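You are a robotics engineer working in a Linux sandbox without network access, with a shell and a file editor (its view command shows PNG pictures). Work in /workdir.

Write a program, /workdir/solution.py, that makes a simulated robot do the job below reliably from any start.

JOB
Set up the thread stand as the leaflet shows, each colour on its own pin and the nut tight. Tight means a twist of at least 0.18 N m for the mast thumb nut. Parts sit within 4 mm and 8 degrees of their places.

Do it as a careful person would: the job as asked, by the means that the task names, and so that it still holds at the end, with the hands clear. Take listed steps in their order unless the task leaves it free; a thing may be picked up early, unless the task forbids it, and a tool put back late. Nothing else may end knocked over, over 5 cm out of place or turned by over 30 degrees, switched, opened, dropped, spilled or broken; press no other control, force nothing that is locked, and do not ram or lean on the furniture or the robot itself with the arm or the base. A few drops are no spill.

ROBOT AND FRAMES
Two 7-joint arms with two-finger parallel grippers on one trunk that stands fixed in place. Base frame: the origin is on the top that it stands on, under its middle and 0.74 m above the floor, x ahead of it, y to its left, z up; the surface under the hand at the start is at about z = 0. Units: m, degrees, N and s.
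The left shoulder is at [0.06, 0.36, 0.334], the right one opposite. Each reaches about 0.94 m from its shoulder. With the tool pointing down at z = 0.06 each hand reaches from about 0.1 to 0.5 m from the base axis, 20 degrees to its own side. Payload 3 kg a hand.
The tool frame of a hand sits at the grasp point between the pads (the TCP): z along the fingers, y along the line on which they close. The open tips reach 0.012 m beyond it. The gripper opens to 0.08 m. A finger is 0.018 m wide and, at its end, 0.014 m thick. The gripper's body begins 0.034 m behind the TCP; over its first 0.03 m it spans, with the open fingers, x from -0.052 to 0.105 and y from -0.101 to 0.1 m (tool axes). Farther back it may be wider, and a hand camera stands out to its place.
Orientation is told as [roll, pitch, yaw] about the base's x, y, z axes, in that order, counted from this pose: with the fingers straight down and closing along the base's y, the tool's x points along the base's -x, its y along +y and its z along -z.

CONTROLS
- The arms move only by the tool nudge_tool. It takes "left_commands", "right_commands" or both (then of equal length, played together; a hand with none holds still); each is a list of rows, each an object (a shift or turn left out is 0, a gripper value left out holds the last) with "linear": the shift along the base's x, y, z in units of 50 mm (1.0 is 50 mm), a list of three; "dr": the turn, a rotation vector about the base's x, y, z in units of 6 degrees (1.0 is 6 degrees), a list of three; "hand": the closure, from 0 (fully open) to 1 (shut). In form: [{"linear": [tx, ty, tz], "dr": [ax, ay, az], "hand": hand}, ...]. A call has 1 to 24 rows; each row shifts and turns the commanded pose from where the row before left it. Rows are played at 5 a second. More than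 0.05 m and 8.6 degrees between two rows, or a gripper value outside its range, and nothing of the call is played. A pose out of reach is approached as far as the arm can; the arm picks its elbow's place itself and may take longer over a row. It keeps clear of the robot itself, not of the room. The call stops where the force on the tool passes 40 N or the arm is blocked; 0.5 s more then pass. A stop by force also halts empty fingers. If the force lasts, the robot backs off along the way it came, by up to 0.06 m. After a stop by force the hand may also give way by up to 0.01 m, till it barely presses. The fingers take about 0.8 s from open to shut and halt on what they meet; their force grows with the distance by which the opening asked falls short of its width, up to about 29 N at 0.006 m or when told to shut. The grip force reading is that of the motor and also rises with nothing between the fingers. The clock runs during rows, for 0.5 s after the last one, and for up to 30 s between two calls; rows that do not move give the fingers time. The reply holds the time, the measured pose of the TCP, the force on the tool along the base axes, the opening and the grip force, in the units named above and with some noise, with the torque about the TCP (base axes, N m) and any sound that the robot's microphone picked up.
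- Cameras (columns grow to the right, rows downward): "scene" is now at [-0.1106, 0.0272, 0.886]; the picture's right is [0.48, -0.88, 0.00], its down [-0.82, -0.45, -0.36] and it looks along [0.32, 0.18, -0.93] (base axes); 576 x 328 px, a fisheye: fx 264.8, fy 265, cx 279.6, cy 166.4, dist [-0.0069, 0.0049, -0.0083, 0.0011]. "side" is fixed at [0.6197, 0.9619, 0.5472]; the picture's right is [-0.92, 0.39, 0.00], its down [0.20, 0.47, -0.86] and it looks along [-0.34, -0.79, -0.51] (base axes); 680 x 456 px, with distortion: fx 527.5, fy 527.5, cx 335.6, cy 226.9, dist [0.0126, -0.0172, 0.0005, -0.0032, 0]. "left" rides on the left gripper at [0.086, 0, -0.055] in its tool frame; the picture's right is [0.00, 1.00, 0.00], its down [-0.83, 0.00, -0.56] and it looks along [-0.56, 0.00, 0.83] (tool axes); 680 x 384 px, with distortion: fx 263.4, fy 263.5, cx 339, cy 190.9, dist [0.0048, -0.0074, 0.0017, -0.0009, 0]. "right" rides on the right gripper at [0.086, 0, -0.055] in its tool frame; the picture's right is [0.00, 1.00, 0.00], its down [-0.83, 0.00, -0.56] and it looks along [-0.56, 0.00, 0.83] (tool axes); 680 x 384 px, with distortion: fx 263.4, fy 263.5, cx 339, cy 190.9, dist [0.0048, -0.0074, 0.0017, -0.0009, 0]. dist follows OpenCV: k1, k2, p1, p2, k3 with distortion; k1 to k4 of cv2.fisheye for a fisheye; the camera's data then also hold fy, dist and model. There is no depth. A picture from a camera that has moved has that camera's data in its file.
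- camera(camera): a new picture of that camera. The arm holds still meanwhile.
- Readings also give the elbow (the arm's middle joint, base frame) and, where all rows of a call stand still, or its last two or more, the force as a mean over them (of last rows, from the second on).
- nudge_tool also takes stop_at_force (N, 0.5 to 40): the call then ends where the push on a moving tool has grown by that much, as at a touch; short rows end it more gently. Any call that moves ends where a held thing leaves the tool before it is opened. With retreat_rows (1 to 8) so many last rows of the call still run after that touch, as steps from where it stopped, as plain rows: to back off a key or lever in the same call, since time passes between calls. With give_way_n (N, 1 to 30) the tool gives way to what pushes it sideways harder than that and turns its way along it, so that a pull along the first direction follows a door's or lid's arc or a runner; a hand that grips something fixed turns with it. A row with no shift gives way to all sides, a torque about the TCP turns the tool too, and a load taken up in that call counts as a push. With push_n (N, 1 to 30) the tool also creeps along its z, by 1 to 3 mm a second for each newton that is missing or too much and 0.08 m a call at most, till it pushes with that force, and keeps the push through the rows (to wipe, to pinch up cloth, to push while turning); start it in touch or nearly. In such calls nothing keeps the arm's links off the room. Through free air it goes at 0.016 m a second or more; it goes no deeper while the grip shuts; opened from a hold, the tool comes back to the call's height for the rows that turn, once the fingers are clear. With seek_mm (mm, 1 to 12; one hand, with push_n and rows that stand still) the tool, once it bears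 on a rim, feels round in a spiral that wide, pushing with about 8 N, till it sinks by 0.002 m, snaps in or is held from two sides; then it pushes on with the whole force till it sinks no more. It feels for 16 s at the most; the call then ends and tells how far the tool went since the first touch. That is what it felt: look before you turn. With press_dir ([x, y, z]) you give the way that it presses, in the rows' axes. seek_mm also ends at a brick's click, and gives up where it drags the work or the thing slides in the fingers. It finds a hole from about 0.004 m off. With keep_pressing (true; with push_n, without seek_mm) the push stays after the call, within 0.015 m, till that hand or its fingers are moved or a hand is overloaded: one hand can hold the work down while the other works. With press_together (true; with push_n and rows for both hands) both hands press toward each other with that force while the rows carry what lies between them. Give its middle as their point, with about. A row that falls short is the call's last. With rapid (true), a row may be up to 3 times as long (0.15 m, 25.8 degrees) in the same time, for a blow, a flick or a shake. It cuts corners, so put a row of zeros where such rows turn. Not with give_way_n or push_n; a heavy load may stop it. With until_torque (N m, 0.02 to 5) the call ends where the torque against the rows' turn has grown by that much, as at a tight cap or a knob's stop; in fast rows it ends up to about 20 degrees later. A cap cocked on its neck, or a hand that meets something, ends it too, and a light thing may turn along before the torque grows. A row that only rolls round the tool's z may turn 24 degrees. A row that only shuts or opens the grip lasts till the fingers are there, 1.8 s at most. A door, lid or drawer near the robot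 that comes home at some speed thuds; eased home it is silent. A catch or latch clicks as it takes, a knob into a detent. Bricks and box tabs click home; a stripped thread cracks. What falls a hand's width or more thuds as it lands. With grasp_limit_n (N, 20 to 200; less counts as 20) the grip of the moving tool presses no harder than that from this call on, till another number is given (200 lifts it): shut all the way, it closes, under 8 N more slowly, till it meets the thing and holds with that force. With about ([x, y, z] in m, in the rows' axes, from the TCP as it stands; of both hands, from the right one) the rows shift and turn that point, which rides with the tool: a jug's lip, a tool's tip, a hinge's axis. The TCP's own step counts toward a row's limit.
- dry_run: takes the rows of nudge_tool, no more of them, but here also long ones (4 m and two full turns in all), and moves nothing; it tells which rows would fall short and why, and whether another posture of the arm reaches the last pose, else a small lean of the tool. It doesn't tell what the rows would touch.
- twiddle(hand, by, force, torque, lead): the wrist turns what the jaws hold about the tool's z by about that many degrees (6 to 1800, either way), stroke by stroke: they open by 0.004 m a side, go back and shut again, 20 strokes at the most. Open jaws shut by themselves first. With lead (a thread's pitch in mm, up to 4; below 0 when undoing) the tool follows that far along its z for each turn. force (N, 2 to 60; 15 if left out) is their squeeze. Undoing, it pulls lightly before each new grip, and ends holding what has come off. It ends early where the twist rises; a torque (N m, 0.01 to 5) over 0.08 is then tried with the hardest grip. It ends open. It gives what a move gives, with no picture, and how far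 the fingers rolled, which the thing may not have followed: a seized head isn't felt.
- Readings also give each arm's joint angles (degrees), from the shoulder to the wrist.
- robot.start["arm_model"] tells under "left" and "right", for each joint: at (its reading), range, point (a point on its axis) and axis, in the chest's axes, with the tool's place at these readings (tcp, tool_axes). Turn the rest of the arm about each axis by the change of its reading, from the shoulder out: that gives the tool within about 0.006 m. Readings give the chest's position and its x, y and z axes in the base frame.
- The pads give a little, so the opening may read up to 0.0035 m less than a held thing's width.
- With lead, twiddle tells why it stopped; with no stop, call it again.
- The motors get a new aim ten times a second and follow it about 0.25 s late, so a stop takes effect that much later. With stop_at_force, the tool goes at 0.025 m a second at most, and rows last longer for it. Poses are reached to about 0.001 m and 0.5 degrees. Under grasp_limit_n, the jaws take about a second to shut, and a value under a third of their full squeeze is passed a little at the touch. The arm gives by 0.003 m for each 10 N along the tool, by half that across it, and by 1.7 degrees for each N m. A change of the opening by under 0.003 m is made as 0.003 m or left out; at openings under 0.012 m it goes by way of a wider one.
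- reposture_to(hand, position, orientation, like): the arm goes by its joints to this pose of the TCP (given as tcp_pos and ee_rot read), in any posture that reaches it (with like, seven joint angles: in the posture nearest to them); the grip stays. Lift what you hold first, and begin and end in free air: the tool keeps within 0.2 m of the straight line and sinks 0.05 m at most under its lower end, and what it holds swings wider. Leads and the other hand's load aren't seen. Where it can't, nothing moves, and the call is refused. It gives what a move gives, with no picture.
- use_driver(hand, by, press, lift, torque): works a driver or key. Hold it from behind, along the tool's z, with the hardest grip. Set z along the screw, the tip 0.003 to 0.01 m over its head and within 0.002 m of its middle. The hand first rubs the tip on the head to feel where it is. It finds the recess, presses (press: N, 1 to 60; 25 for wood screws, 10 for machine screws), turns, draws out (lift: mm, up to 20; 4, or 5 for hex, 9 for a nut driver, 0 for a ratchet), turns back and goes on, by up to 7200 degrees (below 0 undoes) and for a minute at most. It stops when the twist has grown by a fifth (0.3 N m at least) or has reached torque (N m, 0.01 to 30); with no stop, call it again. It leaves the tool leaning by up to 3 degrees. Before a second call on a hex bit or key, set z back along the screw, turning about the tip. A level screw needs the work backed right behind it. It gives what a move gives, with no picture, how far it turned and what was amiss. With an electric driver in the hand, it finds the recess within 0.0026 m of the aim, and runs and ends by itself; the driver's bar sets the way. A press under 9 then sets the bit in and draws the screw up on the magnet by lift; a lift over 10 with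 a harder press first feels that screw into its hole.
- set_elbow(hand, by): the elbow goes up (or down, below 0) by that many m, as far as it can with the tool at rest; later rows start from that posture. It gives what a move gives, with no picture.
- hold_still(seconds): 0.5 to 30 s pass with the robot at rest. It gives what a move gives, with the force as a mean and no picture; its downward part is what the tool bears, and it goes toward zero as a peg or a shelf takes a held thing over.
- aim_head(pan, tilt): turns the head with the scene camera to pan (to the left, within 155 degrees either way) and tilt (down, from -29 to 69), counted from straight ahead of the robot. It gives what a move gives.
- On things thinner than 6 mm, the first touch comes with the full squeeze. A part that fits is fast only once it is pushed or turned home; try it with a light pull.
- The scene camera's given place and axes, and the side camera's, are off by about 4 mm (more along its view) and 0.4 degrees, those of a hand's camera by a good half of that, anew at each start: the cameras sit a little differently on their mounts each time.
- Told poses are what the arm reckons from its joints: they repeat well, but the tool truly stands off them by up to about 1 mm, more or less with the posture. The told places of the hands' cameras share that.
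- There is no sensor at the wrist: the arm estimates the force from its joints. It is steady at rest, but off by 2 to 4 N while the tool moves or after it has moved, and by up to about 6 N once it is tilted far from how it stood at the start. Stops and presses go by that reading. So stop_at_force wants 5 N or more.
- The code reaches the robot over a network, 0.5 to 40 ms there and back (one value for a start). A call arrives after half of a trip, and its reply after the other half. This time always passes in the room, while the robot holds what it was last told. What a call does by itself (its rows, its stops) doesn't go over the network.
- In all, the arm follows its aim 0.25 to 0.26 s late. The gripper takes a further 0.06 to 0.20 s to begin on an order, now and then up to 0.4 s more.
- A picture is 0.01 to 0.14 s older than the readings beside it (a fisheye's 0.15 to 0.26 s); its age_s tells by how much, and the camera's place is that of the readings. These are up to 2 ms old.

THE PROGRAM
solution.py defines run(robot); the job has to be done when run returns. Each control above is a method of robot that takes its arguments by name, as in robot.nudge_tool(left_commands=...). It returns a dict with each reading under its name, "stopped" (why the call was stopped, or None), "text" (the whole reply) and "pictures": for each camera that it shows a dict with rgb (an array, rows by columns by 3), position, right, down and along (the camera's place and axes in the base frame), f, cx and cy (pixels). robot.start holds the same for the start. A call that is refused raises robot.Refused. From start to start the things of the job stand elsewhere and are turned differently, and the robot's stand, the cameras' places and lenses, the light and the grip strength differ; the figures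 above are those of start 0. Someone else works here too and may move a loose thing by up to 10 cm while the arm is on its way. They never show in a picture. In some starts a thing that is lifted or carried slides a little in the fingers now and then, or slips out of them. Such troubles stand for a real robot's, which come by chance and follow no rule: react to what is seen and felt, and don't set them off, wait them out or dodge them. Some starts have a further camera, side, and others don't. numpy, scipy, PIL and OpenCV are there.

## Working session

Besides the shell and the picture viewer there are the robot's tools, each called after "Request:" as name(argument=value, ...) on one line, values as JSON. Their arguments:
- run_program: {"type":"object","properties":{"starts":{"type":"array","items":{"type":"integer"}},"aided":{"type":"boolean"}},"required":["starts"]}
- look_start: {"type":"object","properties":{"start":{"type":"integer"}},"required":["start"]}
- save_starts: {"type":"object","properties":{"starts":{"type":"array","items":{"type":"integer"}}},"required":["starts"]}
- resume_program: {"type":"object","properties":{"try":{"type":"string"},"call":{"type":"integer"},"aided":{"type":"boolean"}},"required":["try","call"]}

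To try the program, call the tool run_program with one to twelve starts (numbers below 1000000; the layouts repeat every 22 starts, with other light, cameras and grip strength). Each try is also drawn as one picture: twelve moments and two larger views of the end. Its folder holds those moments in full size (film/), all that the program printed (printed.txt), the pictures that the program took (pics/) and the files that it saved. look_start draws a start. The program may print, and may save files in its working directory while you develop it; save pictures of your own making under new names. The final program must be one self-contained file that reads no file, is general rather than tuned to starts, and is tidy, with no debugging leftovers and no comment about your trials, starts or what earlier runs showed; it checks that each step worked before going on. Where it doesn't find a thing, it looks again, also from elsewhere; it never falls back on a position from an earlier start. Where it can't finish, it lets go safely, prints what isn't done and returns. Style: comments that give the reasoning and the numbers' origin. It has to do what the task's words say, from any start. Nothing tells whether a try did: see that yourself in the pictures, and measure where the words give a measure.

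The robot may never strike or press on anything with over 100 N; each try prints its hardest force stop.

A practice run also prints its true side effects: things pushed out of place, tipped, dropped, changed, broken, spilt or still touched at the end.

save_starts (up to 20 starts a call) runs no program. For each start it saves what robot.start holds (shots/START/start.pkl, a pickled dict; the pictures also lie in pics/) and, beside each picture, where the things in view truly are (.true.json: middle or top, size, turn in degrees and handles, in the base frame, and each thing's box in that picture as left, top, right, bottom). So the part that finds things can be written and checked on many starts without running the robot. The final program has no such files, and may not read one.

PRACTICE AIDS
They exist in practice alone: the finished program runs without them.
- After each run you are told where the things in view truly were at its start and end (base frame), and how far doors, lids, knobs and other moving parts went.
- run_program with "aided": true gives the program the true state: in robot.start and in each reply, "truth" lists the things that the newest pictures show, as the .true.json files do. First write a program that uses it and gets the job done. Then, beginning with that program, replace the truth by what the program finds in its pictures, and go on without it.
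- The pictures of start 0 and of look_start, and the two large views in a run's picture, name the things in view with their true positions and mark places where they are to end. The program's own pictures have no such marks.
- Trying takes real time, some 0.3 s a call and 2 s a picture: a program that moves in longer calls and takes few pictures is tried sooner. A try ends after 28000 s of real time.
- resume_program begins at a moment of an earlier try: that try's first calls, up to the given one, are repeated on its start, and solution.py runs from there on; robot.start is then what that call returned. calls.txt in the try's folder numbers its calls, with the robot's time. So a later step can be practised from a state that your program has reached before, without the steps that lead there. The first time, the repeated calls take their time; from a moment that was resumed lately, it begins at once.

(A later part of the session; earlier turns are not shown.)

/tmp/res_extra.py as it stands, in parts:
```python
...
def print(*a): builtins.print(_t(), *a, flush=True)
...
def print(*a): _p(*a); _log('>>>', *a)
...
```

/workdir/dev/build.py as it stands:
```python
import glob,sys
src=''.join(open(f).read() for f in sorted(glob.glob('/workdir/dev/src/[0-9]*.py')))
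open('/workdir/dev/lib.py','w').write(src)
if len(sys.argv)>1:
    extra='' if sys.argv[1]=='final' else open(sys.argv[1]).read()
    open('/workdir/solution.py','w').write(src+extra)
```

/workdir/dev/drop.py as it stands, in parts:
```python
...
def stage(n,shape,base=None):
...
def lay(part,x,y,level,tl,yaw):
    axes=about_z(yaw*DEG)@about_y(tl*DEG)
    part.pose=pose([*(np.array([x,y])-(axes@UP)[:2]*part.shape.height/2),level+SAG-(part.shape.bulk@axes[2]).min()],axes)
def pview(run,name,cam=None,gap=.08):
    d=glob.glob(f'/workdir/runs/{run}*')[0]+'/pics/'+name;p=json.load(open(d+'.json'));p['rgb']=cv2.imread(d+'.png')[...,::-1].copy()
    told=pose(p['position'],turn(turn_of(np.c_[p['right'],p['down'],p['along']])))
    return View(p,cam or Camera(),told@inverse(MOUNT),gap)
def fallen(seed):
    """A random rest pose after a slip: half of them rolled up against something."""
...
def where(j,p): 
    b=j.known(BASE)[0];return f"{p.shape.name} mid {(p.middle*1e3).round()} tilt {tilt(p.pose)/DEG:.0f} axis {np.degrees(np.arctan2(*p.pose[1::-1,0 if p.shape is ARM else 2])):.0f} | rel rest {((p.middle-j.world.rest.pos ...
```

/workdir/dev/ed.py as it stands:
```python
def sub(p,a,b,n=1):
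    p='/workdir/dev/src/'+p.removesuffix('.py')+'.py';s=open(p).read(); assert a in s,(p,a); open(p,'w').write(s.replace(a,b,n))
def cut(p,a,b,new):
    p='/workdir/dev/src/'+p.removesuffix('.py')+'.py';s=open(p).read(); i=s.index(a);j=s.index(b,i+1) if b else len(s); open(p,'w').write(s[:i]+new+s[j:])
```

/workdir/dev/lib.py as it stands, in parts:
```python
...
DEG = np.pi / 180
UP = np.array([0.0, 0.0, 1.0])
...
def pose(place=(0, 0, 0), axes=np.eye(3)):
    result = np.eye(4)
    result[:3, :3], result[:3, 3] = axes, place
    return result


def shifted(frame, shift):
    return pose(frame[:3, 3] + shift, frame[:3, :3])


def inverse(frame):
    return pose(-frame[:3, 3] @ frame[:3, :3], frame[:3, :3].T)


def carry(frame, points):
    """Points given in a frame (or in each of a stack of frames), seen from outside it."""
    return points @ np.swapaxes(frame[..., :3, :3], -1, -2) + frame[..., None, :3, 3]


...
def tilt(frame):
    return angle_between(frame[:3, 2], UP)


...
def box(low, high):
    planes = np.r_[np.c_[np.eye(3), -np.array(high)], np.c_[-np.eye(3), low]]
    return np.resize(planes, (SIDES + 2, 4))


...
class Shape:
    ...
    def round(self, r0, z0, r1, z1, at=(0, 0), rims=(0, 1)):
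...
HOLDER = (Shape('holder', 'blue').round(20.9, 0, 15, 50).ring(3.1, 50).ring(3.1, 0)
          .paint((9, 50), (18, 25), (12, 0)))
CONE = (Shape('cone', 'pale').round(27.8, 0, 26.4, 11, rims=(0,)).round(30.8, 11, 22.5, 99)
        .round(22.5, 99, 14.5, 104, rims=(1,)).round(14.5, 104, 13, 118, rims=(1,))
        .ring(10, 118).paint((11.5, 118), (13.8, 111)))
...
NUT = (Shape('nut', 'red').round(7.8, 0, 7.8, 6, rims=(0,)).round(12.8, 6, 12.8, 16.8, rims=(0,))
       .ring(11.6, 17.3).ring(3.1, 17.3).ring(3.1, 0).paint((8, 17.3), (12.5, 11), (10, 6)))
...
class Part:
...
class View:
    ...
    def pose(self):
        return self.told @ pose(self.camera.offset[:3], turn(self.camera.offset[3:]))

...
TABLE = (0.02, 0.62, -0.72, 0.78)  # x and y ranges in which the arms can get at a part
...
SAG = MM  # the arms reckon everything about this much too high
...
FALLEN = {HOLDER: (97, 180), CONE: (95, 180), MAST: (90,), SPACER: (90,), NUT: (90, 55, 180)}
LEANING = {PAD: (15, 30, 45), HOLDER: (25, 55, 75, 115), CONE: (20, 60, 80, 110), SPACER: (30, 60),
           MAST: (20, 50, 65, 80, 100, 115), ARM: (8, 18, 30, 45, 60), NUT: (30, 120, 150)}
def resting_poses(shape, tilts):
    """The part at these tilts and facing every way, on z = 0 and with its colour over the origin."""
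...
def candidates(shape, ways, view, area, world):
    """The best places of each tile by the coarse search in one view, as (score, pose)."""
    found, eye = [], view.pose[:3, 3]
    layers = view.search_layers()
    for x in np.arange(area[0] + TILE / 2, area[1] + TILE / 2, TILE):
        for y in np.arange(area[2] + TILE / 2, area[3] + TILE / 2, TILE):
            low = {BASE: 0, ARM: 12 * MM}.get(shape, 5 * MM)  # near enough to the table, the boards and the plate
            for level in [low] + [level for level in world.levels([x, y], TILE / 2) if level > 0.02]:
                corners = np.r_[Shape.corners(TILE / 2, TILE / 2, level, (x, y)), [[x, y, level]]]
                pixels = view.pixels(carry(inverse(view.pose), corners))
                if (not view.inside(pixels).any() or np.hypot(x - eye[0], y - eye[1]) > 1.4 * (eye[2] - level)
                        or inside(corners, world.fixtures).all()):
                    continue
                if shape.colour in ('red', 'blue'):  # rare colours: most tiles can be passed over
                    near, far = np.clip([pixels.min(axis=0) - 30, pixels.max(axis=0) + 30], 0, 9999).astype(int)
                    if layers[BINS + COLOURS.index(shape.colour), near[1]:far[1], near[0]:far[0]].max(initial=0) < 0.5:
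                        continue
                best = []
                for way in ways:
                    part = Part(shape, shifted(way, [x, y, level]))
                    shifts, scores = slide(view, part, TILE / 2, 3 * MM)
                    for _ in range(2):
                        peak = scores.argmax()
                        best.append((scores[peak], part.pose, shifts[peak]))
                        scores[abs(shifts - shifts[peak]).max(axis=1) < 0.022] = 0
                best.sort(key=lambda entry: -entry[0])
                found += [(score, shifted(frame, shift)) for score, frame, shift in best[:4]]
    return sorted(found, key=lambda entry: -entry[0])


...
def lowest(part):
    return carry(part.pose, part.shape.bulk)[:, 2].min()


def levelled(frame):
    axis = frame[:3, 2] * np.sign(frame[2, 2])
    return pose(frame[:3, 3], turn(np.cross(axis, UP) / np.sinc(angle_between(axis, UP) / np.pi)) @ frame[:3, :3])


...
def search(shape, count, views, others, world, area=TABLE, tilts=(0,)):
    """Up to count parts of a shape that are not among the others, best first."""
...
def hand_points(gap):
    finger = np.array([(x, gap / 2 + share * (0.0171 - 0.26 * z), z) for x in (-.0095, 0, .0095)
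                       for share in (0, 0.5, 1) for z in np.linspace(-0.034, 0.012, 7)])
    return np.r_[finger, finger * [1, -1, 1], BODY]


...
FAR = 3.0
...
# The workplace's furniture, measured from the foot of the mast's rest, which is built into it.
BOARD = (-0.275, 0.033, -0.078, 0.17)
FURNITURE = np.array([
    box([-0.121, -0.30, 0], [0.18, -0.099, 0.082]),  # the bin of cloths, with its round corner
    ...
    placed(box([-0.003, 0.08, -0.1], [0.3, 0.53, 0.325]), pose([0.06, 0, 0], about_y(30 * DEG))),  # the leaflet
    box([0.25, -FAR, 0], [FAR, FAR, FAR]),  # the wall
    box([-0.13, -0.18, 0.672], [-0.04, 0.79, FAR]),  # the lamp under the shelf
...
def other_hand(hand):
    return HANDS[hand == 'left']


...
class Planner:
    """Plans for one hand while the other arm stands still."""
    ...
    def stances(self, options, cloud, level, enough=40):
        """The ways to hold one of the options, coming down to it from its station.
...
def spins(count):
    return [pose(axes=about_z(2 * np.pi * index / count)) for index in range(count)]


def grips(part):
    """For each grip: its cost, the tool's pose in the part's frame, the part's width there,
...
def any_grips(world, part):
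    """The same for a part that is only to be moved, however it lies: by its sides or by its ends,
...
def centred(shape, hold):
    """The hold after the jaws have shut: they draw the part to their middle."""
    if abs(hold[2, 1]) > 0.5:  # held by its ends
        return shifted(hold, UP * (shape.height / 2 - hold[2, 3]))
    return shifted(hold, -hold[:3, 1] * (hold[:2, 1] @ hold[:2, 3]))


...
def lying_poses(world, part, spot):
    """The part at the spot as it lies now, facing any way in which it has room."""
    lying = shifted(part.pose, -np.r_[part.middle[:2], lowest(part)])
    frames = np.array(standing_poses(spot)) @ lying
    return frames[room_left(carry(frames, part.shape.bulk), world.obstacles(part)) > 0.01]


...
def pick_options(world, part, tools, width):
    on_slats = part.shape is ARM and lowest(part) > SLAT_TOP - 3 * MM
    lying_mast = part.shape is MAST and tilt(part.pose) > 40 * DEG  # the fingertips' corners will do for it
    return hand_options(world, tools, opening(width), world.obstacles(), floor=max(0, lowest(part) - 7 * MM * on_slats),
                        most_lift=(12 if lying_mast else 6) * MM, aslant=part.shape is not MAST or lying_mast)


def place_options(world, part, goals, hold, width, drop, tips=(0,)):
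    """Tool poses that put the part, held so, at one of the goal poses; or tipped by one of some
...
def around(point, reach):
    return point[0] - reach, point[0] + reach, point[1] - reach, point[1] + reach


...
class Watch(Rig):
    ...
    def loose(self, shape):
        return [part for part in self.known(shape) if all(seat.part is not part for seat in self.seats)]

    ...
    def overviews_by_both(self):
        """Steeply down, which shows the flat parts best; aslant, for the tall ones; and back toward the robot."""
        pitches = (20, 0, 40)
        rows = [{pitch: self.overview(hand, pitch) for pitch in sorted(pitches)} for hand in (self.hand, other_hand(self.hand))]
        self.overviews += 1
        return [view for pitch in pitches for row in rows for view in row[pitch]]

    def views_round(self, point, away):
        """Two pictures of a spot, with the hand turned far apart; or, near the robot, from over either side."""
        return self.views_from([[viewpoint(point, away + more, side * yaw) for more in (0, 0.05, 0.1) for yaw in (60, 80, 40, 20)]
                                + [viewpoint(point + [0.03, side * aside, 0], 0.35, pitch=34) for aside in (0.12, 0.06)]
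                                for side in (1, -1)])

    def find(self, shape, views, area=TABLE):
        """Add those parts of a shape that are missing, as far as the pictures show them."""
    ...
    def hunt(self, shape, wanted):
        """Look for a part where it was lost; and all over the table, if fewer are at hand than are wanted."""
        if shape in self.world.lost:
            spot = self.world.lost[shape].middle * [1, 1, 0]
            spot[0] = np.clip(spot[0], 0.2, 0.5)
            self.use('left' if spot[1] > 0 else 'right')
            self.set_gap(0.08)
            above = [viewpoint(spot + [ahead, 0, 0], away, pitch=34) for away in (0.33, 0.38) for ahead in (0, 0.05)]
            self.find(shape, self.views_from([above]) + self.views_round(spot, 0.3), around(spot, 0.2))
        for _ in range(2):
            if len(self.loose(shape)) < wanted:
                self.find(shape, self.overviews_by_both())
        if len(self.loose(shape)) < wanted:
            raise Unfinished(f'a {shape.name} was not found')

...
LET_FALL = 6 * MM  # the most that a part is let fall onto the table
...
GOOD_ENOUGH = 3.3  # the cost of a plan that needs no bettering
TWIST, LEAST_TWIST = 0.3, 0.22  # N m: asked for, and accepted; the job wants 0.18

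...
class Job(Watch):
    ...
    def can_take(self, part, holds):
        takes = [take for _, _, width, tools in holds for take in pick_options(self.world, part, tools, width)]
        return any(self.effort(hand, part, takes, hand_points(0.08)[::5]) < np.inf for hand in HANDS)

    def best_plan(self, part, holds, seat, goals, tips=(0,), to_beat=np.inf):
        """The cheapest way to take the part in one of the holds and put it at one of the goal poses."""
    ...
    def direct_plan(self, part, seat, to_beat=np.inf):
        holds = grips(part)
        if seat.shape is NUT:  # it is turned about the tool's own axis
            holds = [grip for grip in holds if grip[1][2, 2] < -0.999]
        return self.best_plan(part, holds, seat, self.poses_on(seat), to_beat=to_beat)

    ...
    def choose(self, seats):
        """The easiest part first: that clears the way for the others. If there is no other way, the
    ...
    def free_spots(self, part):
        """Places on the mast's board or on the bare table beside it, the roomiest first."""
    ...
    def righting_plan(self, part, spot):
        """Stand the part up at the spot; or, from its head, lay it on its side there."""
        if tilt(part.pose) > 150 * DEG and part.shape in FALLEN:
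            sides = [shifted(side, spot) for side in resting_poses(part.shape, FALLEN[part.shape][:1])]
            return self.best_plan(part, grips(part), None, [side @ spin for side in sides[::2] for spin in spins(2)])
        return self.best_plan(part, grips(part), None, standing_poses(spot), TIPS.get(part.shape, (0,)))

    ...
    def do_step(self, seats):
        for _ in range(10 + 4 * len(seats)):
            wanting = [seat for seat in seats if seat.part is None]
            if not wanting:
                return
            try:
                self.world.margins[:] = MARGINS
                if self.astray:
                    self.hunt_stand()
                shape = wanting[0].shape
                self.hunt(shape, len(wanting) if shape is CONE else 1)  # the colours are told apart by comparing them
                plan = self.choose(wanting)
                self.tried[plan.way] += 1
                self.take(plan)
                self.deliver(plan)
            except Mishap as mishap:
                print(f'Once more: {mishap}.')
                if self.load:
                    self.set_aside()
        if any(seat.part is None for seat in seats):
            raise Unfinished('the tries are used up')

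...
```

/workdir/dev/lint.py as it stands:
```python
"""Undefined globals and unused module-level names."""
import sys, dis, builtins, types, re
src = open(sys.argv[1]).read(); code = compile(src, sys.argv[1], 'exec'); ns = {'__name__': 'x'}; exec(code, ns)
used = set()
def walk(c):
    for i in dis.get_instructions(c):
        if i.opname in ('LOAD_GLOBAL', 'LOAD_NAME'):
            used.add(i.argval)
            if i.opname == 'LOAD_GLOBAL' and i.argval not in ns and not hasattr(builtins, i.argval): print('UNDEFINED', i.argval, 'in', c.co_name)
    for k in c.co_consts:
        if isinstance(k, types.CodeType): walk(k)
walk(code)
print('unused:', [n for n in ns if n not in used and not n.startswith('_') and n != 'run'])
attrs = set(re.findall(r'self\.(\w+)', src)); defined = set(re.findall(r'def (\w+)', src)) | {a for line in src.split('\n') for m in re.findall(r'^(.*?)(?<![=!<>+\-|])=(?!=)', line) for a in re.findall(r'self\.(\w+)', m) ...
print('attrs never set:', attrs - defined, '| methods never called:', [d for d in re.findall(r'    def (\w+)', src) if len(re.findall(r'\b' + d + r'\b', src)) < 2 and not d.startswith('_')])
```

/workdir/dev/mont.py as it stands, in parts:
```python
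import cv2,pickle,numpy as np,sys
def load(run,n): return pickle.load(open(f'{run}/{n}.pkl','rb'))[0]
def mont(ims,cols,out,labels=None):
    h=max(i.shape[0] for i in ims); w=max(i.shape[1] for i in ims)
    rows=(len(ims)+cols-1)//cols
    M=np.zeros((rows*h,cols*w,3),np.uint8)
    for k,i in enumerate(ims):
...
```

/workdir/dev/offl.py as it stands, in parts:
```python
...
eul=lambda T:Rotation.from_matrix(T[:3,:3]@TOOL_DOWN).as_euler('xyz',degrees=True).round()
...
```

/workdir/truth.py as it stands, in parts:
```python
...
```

```bash
cd /workdir/dev; export OMP_NUM_THREADS=1 PYTHONPATH=$PYTHONPATH:.
python3 - <<'EOF'
from ed import *
sub('6_room',"""BOARD = (-0.275, 0.033, -0.078, 0.17)
""","""BOARD, WALL = (-0.275, 0.033, -0.078, 0.17), 0.257
""")
sub('6_room',"box([0.25, -FAR, 0], [FAR, FAR, FAR]),  # the wall","box([WALL, -FAR, 0], [FAR, FAR, FAR]),")
sub('9b_job',"""        for _ in range(10 + 4 * len(seats)):
""","""        for _ in range(SPARE_TRIES + len(seats)):
""")
sub('9b_job',"""                plan = self.choose(wanting)
                self.tried[plan.way] += 1
""","""                plan = self.choose(wanting)
                self.tried[plan.way] += 1
                self.tried[shape] = 0
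""")
sub('9b_job',"""TWIST, LEAST_TWIST""","""SPARE_TRIES = 36  # for each step: one slip may cost a search, a neighbour cleared away and three turnings over
TWIST, LEAST_TWIST""")
EOF
grep -n "TABLE\b" src/*.py; cat offl.py; cat tools.py | head -60
```

```text
src/4_search.py:4:TABLE = (0.02, 0.62, -0.72, 0.78)  # x and y ranges in which the arms can get at a part
src/4_search.py:119:def search(shape, count, views, others, world, area=TABLE, tilts=(0,)):
src/9a_watch.py:98:    def find(self, shape, views, area=TABLE):
src/9a_watch.py:104:        for tilts in filter(None, [(0,), FALLEN.get(shape), area != TABLE and LEANING.get(shape)][:len(views)]):
src/9a_watch.py:141:        area, refuted = (0.3, TABLE[1], TABLE[2], self.known(BASE)[0].pose[1, 3] - 0.12), []
from tools import *
def offline(name,n):
    r=Run(name)
    j=job_at(r,n);j.hand='left';j.tried=Counter()
    j.parked={}
    for h in HANDS:
        side=1 if h=='left' else -1
        arm=j.world.arms[h]
        q,_=arm.postures_for(pose([.46,side*.64,.28],TOOL_DOWN)[None])
        j.parked[h]=q[np.argmin(arm.strain(q))]
    j.posture=lambda hand:j.parked[hand]
    return r,j
def postures(r):
    f=open(r.dir+'/postures.pkl','rb');P_=[]
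    try:
        while True: P_.append(pickle.load(f))
    except EOFError: pass
    return P_

eul=lambda T:Rotation.from_matrix(T[:3,:3]@TOOL_DOWN).as_euler('xyz',degrees=True).round()
def show(j,pl):
    if not pl: return None
    P=Planner(j.world,pl.hand,j.parked[other_hand(pl.hand)],pl.part);st=P.stances(pl.takes,hand_points(.069)[::5],0)
    out=[pl.hand,desc(pl.part),round(pl.cost,1),pl.seat.name if pl.seat else np.array(pl.goals[0])[:3,3]*1e3,'brush',j.world.brush]
    for s in st[:3]:
        k=pl.takes[s[1]];q,_=P.arm.solve(s[2][None],k.tool,rounds=12)
        out+=['\n    ',eul(k.tool),k.slant,k.tool[:3,3]*1e3,np.degrees(q[0]).round(),(j.world.self_room(pl.hand,q,P.idle)[:,0]*1e3).round()]
    return ' '.join(map(str,out))
def repark(j):
    for h in HANDS:
        side=1 if h=='left' else -1
        tools=[pose([x,side*y,z],TOOL_DOWN) for x,y in BERTHS for z in (.28,.32)];cloud=hand_points(.08)
        free=np.flatnonzero(room_left(carry(np.array(tools),cloud),np.r_[j.world.obstacles(),LOOSE[None]])>ROOMY)
        o=[Option(.4*k,tools[i],UP) for k,i in enumerate(free)]
        st=Planner(j.world,h,j.parked[other_hand(h)]).stances(o,cloud,0);j.parked[h]=st[0][2]
        print('park',h,o[st[0][1]].tool[:3,3]*1e3,np.degrees(st[0][2]).round())
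import pickle,sys,time
sys.path.insert(0,'/workdir/dev');sys.path.insert(0,'/workdir')
from lib import *
from mont import mont
np.set_printoptions(precision=1,suppress=True,linewidth=170)
MOUNT=pose([.086,0,-.055],turn(turn_of(np.c_[[0,1,0],[-.83,0,-.56],[-.56,0,.83]])))
def view(run,name,cam,gap=.08):
    p=pickle.load(open(f'/workdir/runs/{run}/{name}.pkl','rb'))[0]
    told=pose(p['position'],turn(turn_of(np.c_[p['right'],p['down'],p['along']])))
    return View(p,cam,told@inverse(MOUNT),gap)
def P(shape,x,y,z=0,yaw=0): return Part(shape,pose(np.array([x,y,z])*MM,about_z(yaw*DEG)))
def desc(p): return f"{p.shape.name} {(p.pose[:3,3]*1e3)} tilt {tilt(p.pose)/DEG:.1f} yaw {heading(p.pose)/DEG:.1f}"
def overlay(v,parts,others=(),size=330,crop=True):
    uvs=[];cols=[]
    for p in parts:
        pts,n,off,cl,sh=matches(p,v,2,in_the_way(p,v,list(others)+list(parts)))
        if len(pts): uvs.append(v.pixels(carry(inverse(v.pose),pts)));cols+= [(0,255,0) if c>.5 and abs(o)<.8 else (0,0,255) for o,c in zip(off,cl)]
    uv=np.concatenate(uvs) if uvs else np.zeros((0,2))
    if crop and len(uv):
        c=(uv.min(0)+uv.max(0))/2; sc=size/((uv.max(0)-uv.min(0)).max()*1.15+10); sz=(size,size)
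    else: c=np.array([340,192]);sc=1;sz=(680,384)
    A=np.array([[-sc,0,sz[0]/2+sc*c[0]],[0,-sc,sz[1]/2+sc*c[1]]])
    im=cv2.warpAffine(np.clip(v.image,0,255).astype(np.uint8)[...,::-1].copy(),A,sz,flags=cv2.INTER_CUBIC)
    for a,col in zip(uv@A[:,:2].T+A[:,2],cols): cv2.circle(im,tuple(np.round(a*16).astype(int)),16 if crop else 8,col,-1,cv2.LINE_AA,4)
    return im
def save(ims,cols,labels=None): mont(ims,cols,'/workdir/pics/m.png',labels)
import glob,re
SH={s.name:s for s in (BASE,MAST,ARM,PAD,HOLDER,CONE,SPACER,NUT)}
class Run:
    """Looks of a try made with dbg.py: r=Run('016_start4'); v,parts,load,L=r[19]"""
    def __init__(s,name):
        s.dir=glob.glob(f'/workdir/runs/{name}*')[0];s.L={};f=open(s.dir+'/looks.pkl','rb')
        try:
            while True: l=pickle.load(f);s.L[l['n']]=l
        except EOFError: pass
        s.files=sorted((p for p in glob.glob(s.dir+'/pics/*.png') if not p.split('/')[-1].startswith('000')),key=lambda p:int(p.split('/')[-1].split('_')[0]));s.cams={h:Camera() for h in HANDS}
    def __getitem__(s,n):
        l=s.L[n];cam=s.cams[l['hand']];cam.offset=l['offset'].copy();cam.gains=l['gains']
        v=View(dict(l['pic'],rgb=cv2.imread(s.files[n-1])[...,::-1].copy()),cam,l['tool'],l['gap']);v.n=n
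        parts=[Part(SH[a],p) for a,p,_ in l['parts']];load=next((p for p,x in zip(parts,l['parts']) if x[2]),None)
        return v,parts,load,l
def world_of(r,n):
    """World as it was at look n of a Run."""
    s=int(r.dir.split('start')[-1]);w=World(pickle.load(open(f'/workdir/shots/{s%22}/start.pkl','rb')))
    first=next(k for k in sorted(r.L) if any(a=='mast' for a,_,_ in r.L[k]['parts']))
    w.furnish([Part(MAST,p) for a,p,_ in r.L[first]['parts'] if a=='mast'][0]);w.parts=r[n][1];return w
def calibrated(r,ns):
    vs=[r[n][0] for n in ns]
    for h in HANDS: r.cams[h].offset=[l for l in r.L.values() if l['hand']==h][-1]['offset'].copy()
    return vs
def job_at(r,n):
    """A Job without a robot, as it was at look n; parts within 8 mm of a seat count as seated."""
    j=Job.__new__(Job);j.world=world_of(r,n);j.steps=leaflet();j.seats=[a for b in j.steps for a in b];j.cameras=r.cams
    j.load=next((p for p,x in zip(j.world.parts,r.L[n]['parts']) if x[2]),None)
    for s in j.seats:
        if j.known(s.carrier):
            s.part=next((p for p in j.known(s.shape) if p is not j.load and np.linalg.norm((p.pose-j.place_of(s))[:3,3])<.008),None)
    return j

def heading(frame): return np.arctan2(frame[1, 0], frame[0, 0])
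```

```bash
cd /workdir/dev; export OMP_NUM_THREADS=1 PYTHONPATH=$PYTHONPATH:.
python3 - <<'EOF'
from ed import *
sub('9a_watch',"def find(self, shape, views, area=TABLE):","def find(self, shape, views, area=TABLE, leaning=False):")
sub('9a_watch',"area != TABLE and LEANING.get(shape)]","leaning and LEANING.get(shape)]")
sub('9a_watch',"self.views_round(spot, 0.3), around(spot, 0.2))","self.views_round(spot, 0.3), around(spot, 0.2), leaning=True)")
sub('9a_watch',"""        for _ in range(2):
            if len(self.loose(shape)) < wanted:
                self.find(shape, self.overviews_by_both())
""","""        up_to_wall = TABLE[0], self.world.rest.pose[0, 3] + WALL, *TABLE[2:]  # it may have rolled
        for _ in range(2):
            if len(self.loose(shape)) < wanted:
                self.find(shape, self.overviews_by_both(), up_to_wall)
""")
sub('4_search',"# x and y ranges in which the arms can get at a part","# x and y ranges of the table's front part, where things are laid out")
EOF
python3 build.py; python3 lint.py lib.py; nproc
cat > /tmp/chain.py <<'EOF'
"""Whole recovery chain offline: choose -> apply -> choose ... until a direct plan."""
from drop import *
def cases():
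    for seed in map(int,sys.argv[1:]):
        if seed==-1: j,p,seat=stage(232,HOLDER);lay(p,.715,-.2735,0,97,0);yield seed,j,p,seat,12
        elif seed==-2: j,p,seat=stage(235,CONE);lay(p,.520,.366,0,95,-84.3);yield seed,j,p,seat,15
        elif seed==-3: j,p,seat=stage(240,NUT);r=j.world.rest.pose[:2,3];lay(p,r[0]-.2,r[1]-.115,0,180,0);yield seed,j,p,seat,20
        else: j,p,seat,n=fallen(seed);yield seed,j,p,seat,n
for seed,j,p,seat,n in cases():
    t=time.process_time();line=where(j,p);out=[]
    for step in range(7):
        try: plan=j.choose([seat])
        except (Mishap,Unfinished) as e: out.append('NOWAY');break
        j.tried[plan.way]+=1
        P_=Planner(j.world,plan.hand,j.parked[other_hand(plan.hand)],plan.part)
        st=P_.stances(plan.takes,hand_points(.08)[::5],0)
        tool=plan.takes[st[0][1]].tool if st else plan.takes[0].tool
        out.append(f'{plan.part.shape.name[:3]}{plan.hand[0].upper()} c{plan.cost:.1f} b{j.world.brush*1e3:.0f} w{plan.width*1e3:.0f} e{eul(tool)}')
        if plan.seat: out.append('DONE');break
        part=plan.part;hold=centred(part.shape,inverse(part.pose)@tool)
        opts=place_options(j.world,part,plan.goals,hold,plan.width,LET_FALL,plan.tips)
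        cloud=np.r_[hand_points(plan.width)[::5],carry(inverse(hold),part.shape.bulk)]
        st=P_.stances(opts,cloud,0)
        if not st: out.append('NOPUT');break
        part.pose=opts[st[0][1]].tool@inverse(hold)
        if tilt(part.pose)<30*DEG: part.pose=levelled(part.pose)
        part.pose=shifted(part.pose,UP*(lowest(Part(part.shape,plan.goals[0]))+SAG-lowest(part)))
        out[-1]+=f' ->t{tilt(part.pose)/DEG:.0f}'
    print(seed,'L',n,line,f'{time.process_time()-t:.0f}s\n     ',' | '.join(out),flush=True)
EOF
(for s in -1 -2 -3; do python3 /tmp/chain.py $s & done; wait) 2>&1 | tail -20
```

```text
unused: []
attrs never set: set() | methods never called: []
1
-1 L 12 holder mid [ 715. -274.   19.] tilt 97 axis 0 | rel rest [232. -29.] rel base [ 347. -330.] 13s
      holR c14.4 b4 w50 e[-16. -31.  33.] ->t97 | holL c5.4 b0 w38 e[  -0.   52. -150.] | DONE
-3 L 20 nut mid [ 283. -260.    9.] tilt 180 axis 0 | rel rest [-200. -115.] rel base [ -62. -407.] 17s
      NOWAY
-2 L 15 cone mid [520. 366.  27.] tilt 95 axis -84 | rel rest [ 37. 511.] rel base [166. 222.] 31s
      conL c5.0 b0 w62 e[ 0.  0. 96.] ->t95 | conL c5.5 b0 w49 e[   0.   50. -174.] | DONE
```

```bash
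cd /workdir/dev; cat key.sh; tail -n 200 ../runs/044_start240/calls.txt | cut -c1-220 | tail -60
```

```text
#!/bin/bash
# key.sh RUN [from to] : key lines of a log;  ALL=1 for every line
f=$(ls -d /workdir/runs/$1* | head -1)/log.txt
awk -v a=${2:-0} -v b=${3:-99999} '{t=$0; sub(/^\[ */,"",t); t=t+0; if(t>=a&&t<=b) print}' $f | { if [ -n "$ALL" ]; then cat; else grep -v "\]   \|TRACK\|LOAD\|THREAD True\|SITS True\|SURVEY\|CAL"; fi; } | sed 's/  */ /g' | cut -c1-${W:-190}
892 1690.7 s reposture_to
893 1691.9 s reposture_to
894 1692.0 s camera
895 1723.6 s reposture_to
896 1726.6 s reposture_to
897 1728.0 s reposture_to
898 1729.5 s reposture_to
899 1731.6 s reposture_to
900 1733.3 s reposture_to
901 1733.4 s dry_run
902 1733.4 s camera
903 1738.4 s nudge_tool
904 1743.4 s nudge_tool
905 1744.5 s nudge_tool
906 1744.5 s camera
907 1746.3 s nudge_tool
908 1778.2 s nudge_tool
909 1779.6 s reposture_to
910 1780.9 s reposture_to
911 1782.5 s reposture_to
912 1784.8 s reposture_to
913 1786.4 s reposture_to
914 1788.0 s nudge_tool
915 1789.5 s reposture_to
916 1790.9 s reposture_to
917 1792.4 s reposture_to
918 1792.5 s dry_run
919 1792.5 s camera
920 1797.5 s nudge_tool
921 1802.4 s nudge_tool
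922 1804.2 s nudge_tool
923 1804.2 s camera
924 1807.0 s nudge_tool
925 1808.6 s nudge_tool
926 1815.8 s nudge_tool
927 1817.0 s nudge_tool
928 1818.7 s reposture_to
929 1820.1 s reposture_to
930 1821.5 s reposture_to
931 1821.6 s dry_run
932 1821.6 s camera
933 1826.6 s nudge_tool
934 1831.6 s nudge_tool
935 1832.9 s nudge_tool
936 1835.3 s nudge_tool
937 1837.1 s hold_still
938 1838.4 s nudge_tool
939 1840.6 s nudge_tool
940 1842.7 s nudge_tool
941 1844.3 s reposture_to
942 1845.7 s reposture_to
943 1845.8 s dry_run
944 1845.8 s camera
945 1850.8 s nudge_tool
946 1855.2 s nudge_tool
947 1855.2 s camera
948 1857.3 s nudge_tool
949 1858.7 s reposture_to
950 1860.9 s reposture_to
951 1862.3 s reposture_to
```

```bash
cd /workdir/dev; export OMP_NUM_THREADS=1 PYTHONPATH=$PYTHONPATH:.; ls ../runs/044_start240/ ../runs/044_start240/pics | tail -50 | tr '\n' ' '; python3 - <<'EOF'
import glob,cv2,json,numpy as np
from mont import mont
fs=sorted((p for p in glob.glob('/workdir/runs/044_start240/pics/*.png')),key=lambda p:int(p.split('/')[-1].split('_')[0]))[-24:]
ims=[cv2.resize(cv2.imread(f),None,fx=.62,fy=.62,interpolation=cv2.INTER_AREA) for f in fs]
mont(ims,4,'/workdir/pics/m.png',[f.split('/')[-1][:-4] for f in fs])
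EOF
```

```text
869_left.json 869_left.png 871_left.json 871_left.png 873_left.json 873_left.png 876_left.json 876_left.png 878_left.json 878_left.png 881_left.json 881_left.png 883_left.json 883_left.png 889_right.json 889_right.png 891_right.json 891_right.png 895_right.json 895_right.png 904_left.json 904_left.png 908_left.json 908_left.png 917_right.json 917_right.png 919_right.json 919_right.png 922_right.json 922_right.png 928_right.json 928_right.png 942_left.json 942_left.png 946_left.json 946_left.png 956_right.json 956_right.png 958_right.json 958_right.png 961_right.json 961_right.png 970_left.json 970_left.png 974_left.json 974_left.png 987_right.json 987_right.png 991_right.json 991_right.png 
```

View /workdir/pics/m.png

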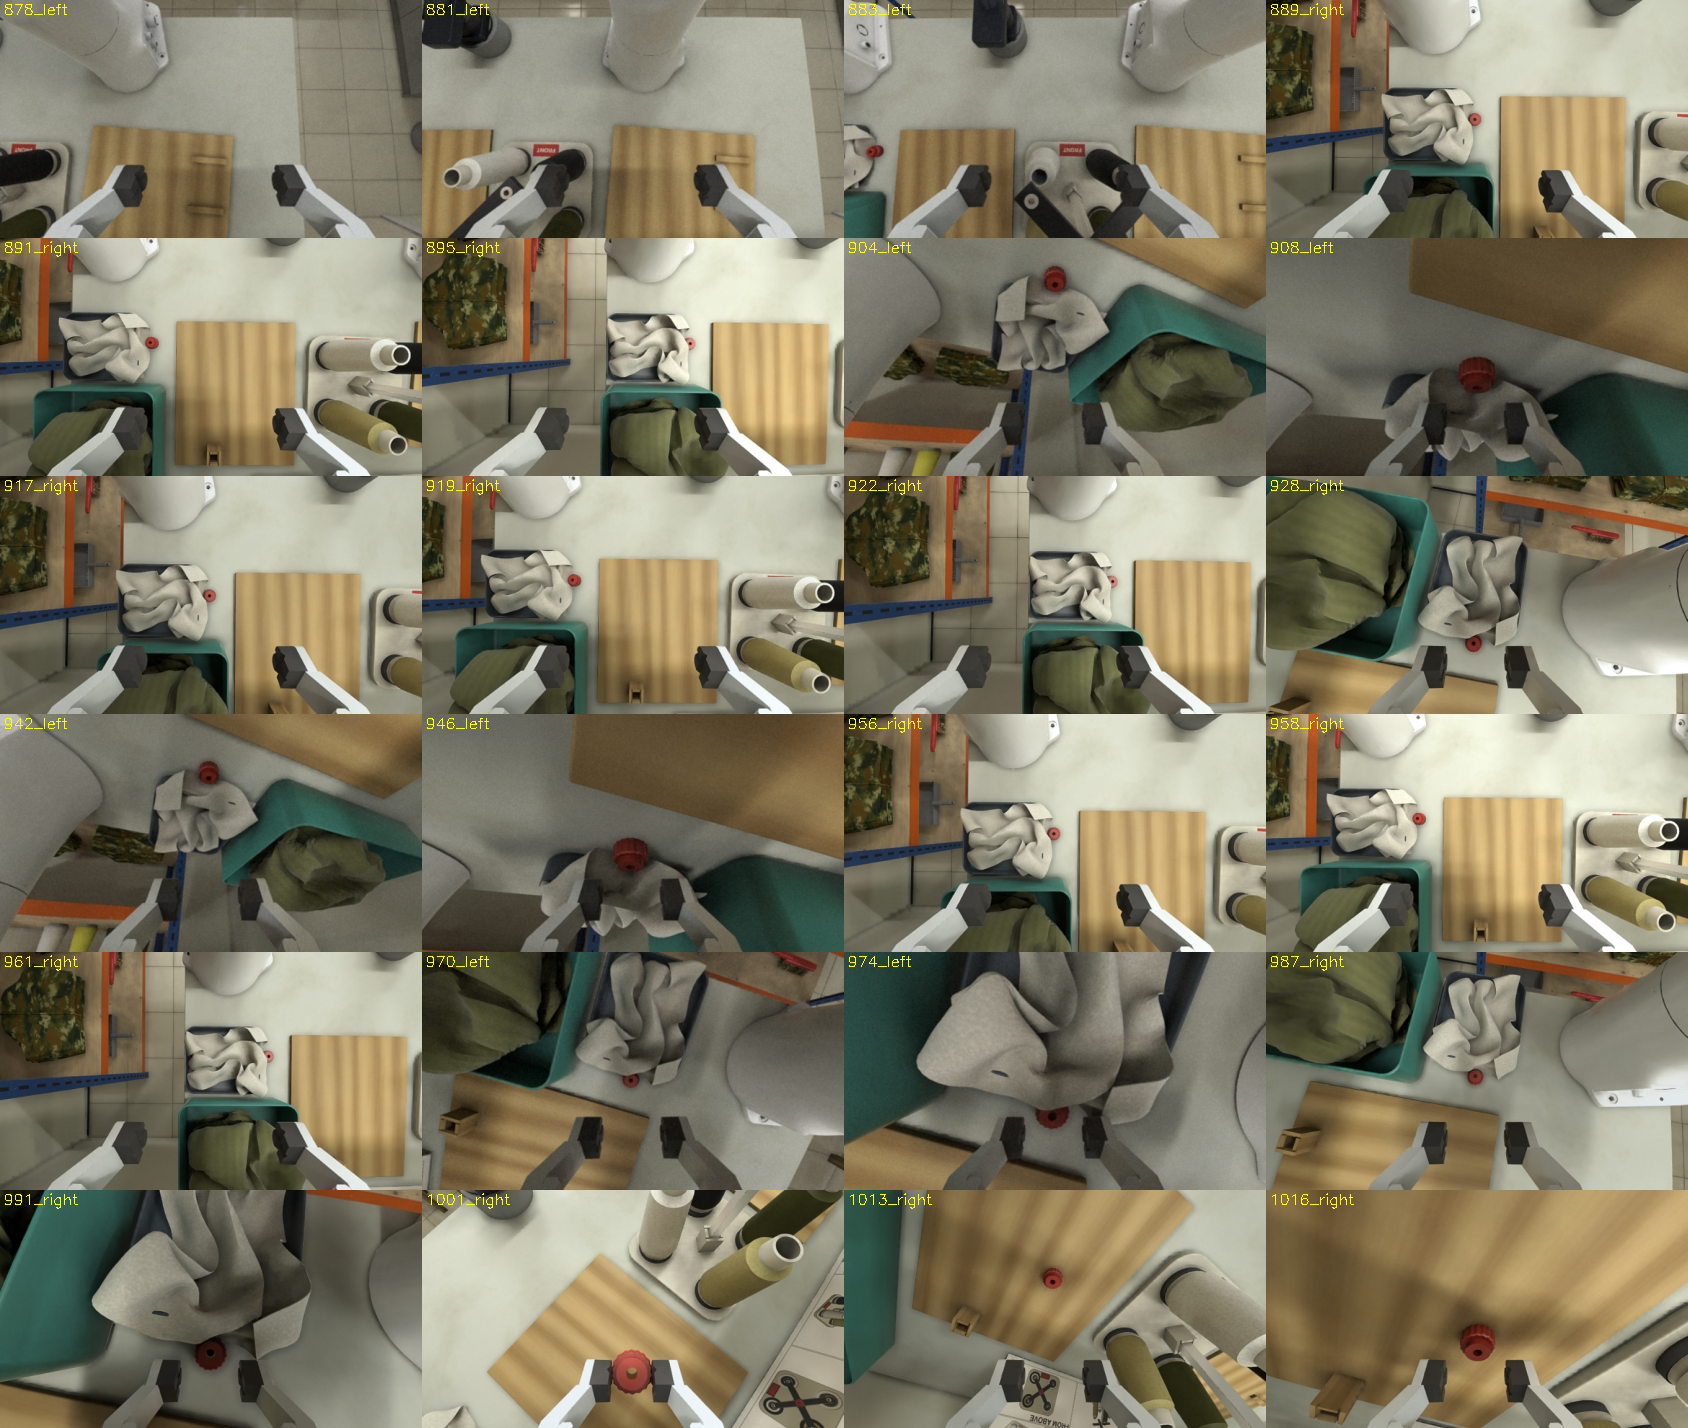

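```bash
cd /workdir/dev; export OMP_NUM_THREADS=1 PYTHONPATH=$PYTHONPATH:.; cat > /tmp/a.py <<'EOF'
from drop import *
j,p,seat=stage(240,NUT);w=j.world;print(w.rest.pose[:3,3])
w.parts.remove(p)
vs=[pview('044_start240',n) for n in ('917_right','919_right','922_right')]
for tl in ((0,),FALLEN[NUT]):
    for f in search(NUT,1,vs,w.parts,w,(0.15,.4,-.4,-.15),tl): print(where(j,f),f.score)
w.parts.append(p)
r=w.rest.pose[:2,3]
for dx,dy in ((-.2,-.115),(-.2,-.105),(-.22,-.11),(-.18,-.11)):
  for tl in (0,180):
    lay(p,r[0]+dx,r[1]+dy,0,tl,0)
    for b in (0,.012):
        w.brush=b;H=any_grips(w,p);print(dx,dy,tl,b,len(H),j.can_take(p,H),j.can_take(p,grips(p)))
EOF
python3 /tmp/a.py
```

```text
[ 0.5 -0.1  0. ]
nut mid [ 264. -278.    9.] tilt 0 axis 130 | rel rest [-219. -133.] rel base [ -82. -425.] 0.851274968800135
nut mid [ 261. -276.   12.] tilt 51 axis 20 | rel rest [-222. -131.] rel base [ -85. -423.] 0.6988038323799391
-0.2 -0.115 0 0 17 True True
-0.2 -0.115 0 0.012 130 True True
-0.2 -0.115 180 0 17 True False
-0.2 -0.115 180 0.012 130 True False
-0.2 -0.105 0 0 41 True True
-0.2 -0.105 0 0.012 97 True True
-0.2 -0.105 180 0 41 True False
-0.2 -0.105 180 0.012 97 True False
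-0.22 -0.11 0 0 48 True True
-0.22 -0.11 0 0.012 152 True True
-0.22 -0.11 180 0 48 True False
-0.22 -0.11 180 0.012 155 True False
-0.18 -0.11 0 0 22 True True
-0.18 -0.11 0 0.012 100 True True
-0.18 -0.11 180 0 22 True False
-0.18 -0.11 180 0.012 100 True False
```

```bash
cd /workdir/dev; export OMP_NUM_THREADS=1 PYTHONPATH=$PYTHONPATH:.; cat > /tmp/a.py <<'EOF'
from drop import *
j,p,seat=stage(240,NUT);w=j.world
r=w.rest.pose[:2,3];lay(p,r[0]-.2,r[1]-.115,0,180,0)
real=p.pose
H=any_grips(w,p)
for spot in j.free_spots(p):
    p.pose=pose(spot);d=j.direct_plan(p,seat);p.pose=real
    goals=lying_poses(w,p,spot);cs=[]
    for g in goals:
        p.pose=g;pl=j.righting_plan(p,spot);cs.append(pl.cost if pl else np.inf);p.pose=real
    pl=j.best_plan(p,H,None,goals)
    print(spot*1e3,d and d.cost,np.array(cs),pl and pl.cost)
EOF
python3 /tmp/a.py
```

```text
[360. -65.   8.] 2.715840109858067 [inf inf inf inf inf inf inf inf inf inf inf inf] 12.059416499042708
[300. -65.   8.] 2.8534508804569954 [inf inf inf inf inf inf inf inf inf inf inf inf] 12.039994589948206
[ 360. -125.    8.] 2.8465679843326406 [inf inf inf inf inf inf inf inf inf inf inf inf] 12.040173961117947
[240. -65.   8.] 3.144389382881452 [inf inf inf inf inf inf inf inf inf inf inf inf] 12.039635647997152
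[420. -45.   8.] 2.715853180453762 [inf inf inf inf inf inf inf inf inf inf inf inf] 12.041205348949505
[ 300. -125.    8.] 3.22375602670393 [inf inf inf inf inf inf inf inf inf inf inf inf] 12.039674346380224
```

```bash
cd /workdir/dev; export OMP_NUM_THREADS=1 PYTHONPATH=$PYTHONPATH:.; cat src/2_shapes.py | sed -n 95,180p; grep -n "def hand_points" -A32 src/5_arm.py
```

```text
            if abs(level) >= away or z1 - z0 < 8 * MM:
                continue
            count = int(np.clip((z1 - z0) / (5 * MM), 2, 14))
            shares = (np.arange(count)[:, None] + 1) / (count + 1)
            for side in (-1, 1):
                angle = np.arctan2(eye[1] - y, eye[0] - x) + side * np.arccos(level / away)
                out = np.array([np.cos(angle), np.sin(angle), 0])
                span = (r1 - r0) * out + (z1 - z0) * UP
                points.append(r0 * out + [x, y, z0] + shares * span)
                tangents.append(np.tile(unit(span), (count, 1)))
        return np.concatenate(points), np.concatenate(tangents)


# The sizes were measured on the parts, by fitting these drawings to close pictures.
PIN_PITCH, PIN_TOP, PLATE_TOP = 58, 90, 14
LABEL_X = -83  # the base's x runs from its FRONT label to its back


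def draw_base():
    shape = Shape('base', 'red').oblong(13, 27, PLATE_TOP, at=(LABEL_X, 0))
    shape.spots = np.concatenate([Shape.corners(9.5, y, PLATE_TOP, at=(LABEL_X, 0)) for y in (8, 22)]) * MM
    shape.solids.append(box([-0.099, -0.099, 0], [0.099, 0.099, 12.5 * MM]))
    shape.block(13.3, 13.3, PLATE_TOP, 44, degrees=45, rims=(0,))  # the mast's socket
    shape.oblong(13.3, 13.3, 45.8, degrees=45).oblong(7.25, 7.25, 42.7, degrees=45)
    for quarter in range(4):
        axes = about_z(quarter * np.pi / 2)
        shape.line(axes @ [99.3, -69, 13], axes @ [99.3, 69, 13])
        points, tangents = Shape.circle(30.3, 13, (69, 69), 20)
        shape.add(points[1:5] @ axes.T, tangents[1:5] @ axes.T)
        shape.round(3, PLATE_TOP, 3, PIN_TOP - 2, (axes @ [PIN_PITCH, PIN_PITCH, 0])[:2], rims=())
    return shape


def draw_mast():
    shape = Shape('mast', None).block(6.8, 6.8, 0, 176.3).block(4.9, 4.9, 176.3, 203.3, rims=(1,))
    return shape.round(2.9, 203.3, 2.9, 220, rims=())


def draw_arm():
    shape = Shape('guide arm', 'dark').block(93.5, 9.9, 0, 6.2, rims=(1,)).oblong(5.3, 5.3, 6.2)
    for x in (-82, 82):  # the eyelets
        shape.ring(6.1, 6.5, (x, 0)).ring(2.7, 6.5, (x, 0))
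    return shape.paint((5, 6.2, (-60, 0)), (5, 6.2, (60, 0)))


BASE, MAST, ARM = draw_base(), draw_mast(), draw_arm()
PAD = Shape('pad', 'dark').round(29, 0, 29, 10).ring(3.8, 10).ring(3.8, 0).paint((20, 10), (20, 0))
HOLDER = (Shape('holder', 'blue').round(20.9, 0, 15, 50).ring(3.1, 50).ring(3.1, 0)
          .paint((9, 50), (18, 25), (12, 0)))
CONE = (Shape('cone', 'pale').round(27.8, 0, 26.4, 11, rims=(0,)).round(30.8, 11, 22.5, 99)
        .round(22.5, 99, 14.5, 104, rims=(1,)).round(14.5, 104, 13, 118, rims=(1,))
        .ring(10, 118).paint((11.5, 118), (13.8, 111)))
SPACER = (Shape('spacer', 'pale').round(12, 0, 12, 18).ring(7.4, 18).ring(7.4, 0)
          .paint((9.7, 18), (12, 9), (9.7, 0)))
NUT = (Shape('nut', 'red').round(7.8, 0, 7.8, 6, rims=(0,)).round(12.8, 6, 12.8, 16.8, rims=(0,))
       .ring(11.6, 17.3).ring(3.1, 17.3).ring(3.1, 0).paint((8, 17.3), (12.5, 11), (10, 6)))
# The wooden socket in which the mast is kept; it is fixed to the workplace.
RACK = Shape("mast's rest", None).block(13.5, 13.5, 0, 30)
BIN = Shape('bin', None).block(155, 99, 0, 80)


class Part:
    def __init__(self, shape, frame):
        self.shape, self.pose = shape, frame
        self.score = 0.0  # how well the last pictures bore it out
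        self.tints = []  # a cone's thread, as each picture showed it

    @property
    def middle(self):
        return self.pose[:3, 3] + self.pose[:3, 2] * self.shape.height / 2

    def solids(self):
        return placed(self.shape.solids, self.pose)


def solids_of(parts):
    return np.concatenate([NO_SOLIDS] + [part.solids() for part in parts])


def finger_solids(gap):
    """In the tool's frame: 14 mm thick at the tips, 26 mm at the palm; 1 mm is added round them."""
    finger = box([-0.011, gap / 2 - MM, -0.06], [0.011, 0.1, 0.013])
    finger[6] = np.array([0, 1, 0.26, -gap / 2 - 0.0185]) / np.hypot(1, 0.26)
    return np.array([finger, finger * [1, -1, 1, 1]])


43:def hand_points(gap):
44-    finger = np.array([(x, gap / 2 + share * (0.0171 - 0.26 * z), z) for x in (-.0095, 0, .0095)
45-                       for share in (0, 0.5, 1) for z in np.linspace(-0.034, 0.012, 7)])
46-    return np.r_[finger, finger * [1, -1, 1], BODY]
47-
48-
49-class Arm:
50-    """The kinematics of an arm. Postures are arrays (n, 7), with the same signs for both arms."""
51-
52-    def __init__(self, model, chest):
53-        points, axes = carry(chest, np.array(model['point'])), unit(np.array(model['axis'])) @ chest[:3, :3].T
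54-        self.set_axes(points, axes)
55-        links = self.links(-np.radians([model['at']]))[0]
56-        axes = np.einsum('jab,jb->ja', links[:, :3, :3], axes)
57-        self.signs = np.where(axes[:, 2] < -0.9, -1, 1)  # one arm counts its rolling joints the other way
58-        self.set_axes(carry(links, points[:, None])[:, 0], axes * self.signs[:, None])
59-        self.limits = np.sort(np.radians(model['range']) * self.signs[:, None], axis=1).T
60-        tool = pose(model['tcp'], turn(turn_of(np.array(model['tool_axes']).T)))
61-        self.tool = links[-1] @ chest @ tool
62-        self.shoulder = np.r_[self.points[0, :2], self.points[1, 2]]
63-        self.carriers = np.r_[LINK_BALLS[:, 0], np.full(len(HAND_BALLS), 6)].astype(int)
64-        self.centres = np.r_[LINK_BALLS[:, 1:4] + self.shoulder, carry(self.tool, HAND_BALLS[:, :3])]
65-
66-    def set_axes(self, points, axes):
67-        self.points, self.axes = points, axes
68-        self.screws = np.zeros((7, 4, 4))
69-        self.screws[:, :3, :3] = np.cross(np.eye(3), axes[:, None])
70-        self.screws[:, :3, 3] = np.cross(points, axes)
71-
72-    def links(self, postures):
73-        angles = postures[..., None, None]
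74-        links = np.eye(4) + np.sin(angles) * self.screws + (1 - np.cos(angles)) * (self.screws @ self.screws)
75-        for joint in range(1, 7):
```

```bash
cd /workdir/dev; export OMP_NUM_THREADS=1 PYTHONPATH=$PYTHONPATH:.; cat > /tmp/a.py <<'EOF'
from drop import *
for shape in (NUT,HOLDER,CONE):
  j,p,seat=stage(240,shape);w=j.world
  spot=j.free_spots(p)[0];lay(p,*spot[:2],spot[2],180,0)
  sides=[shifted(side, spot) for side in resting_poses(p.shape, FALLEN[p.shape][:1])]
  goals=[side @ spin for side in sides[::2] for spin in spins(2)]
  print(shape.name,len(goals),j.righting_plan(p,spot) is not None)
  for cost,hold,width,tools in grips(p):
    t=pick_options(w,p,tools,width);
    if t: print('  ',round(cost,1),(hold[2,3]*1e3).round(),np.degrees(np.arctan2(hold[0,2],-hold[2,2])).round(),len(t),len(place_options(w,p,goals,hold,width,LET_FALL)))
EOF
python3 /tmp/a.py
```

```text
nut 24 False
holder 24 False
cone 36 False
```

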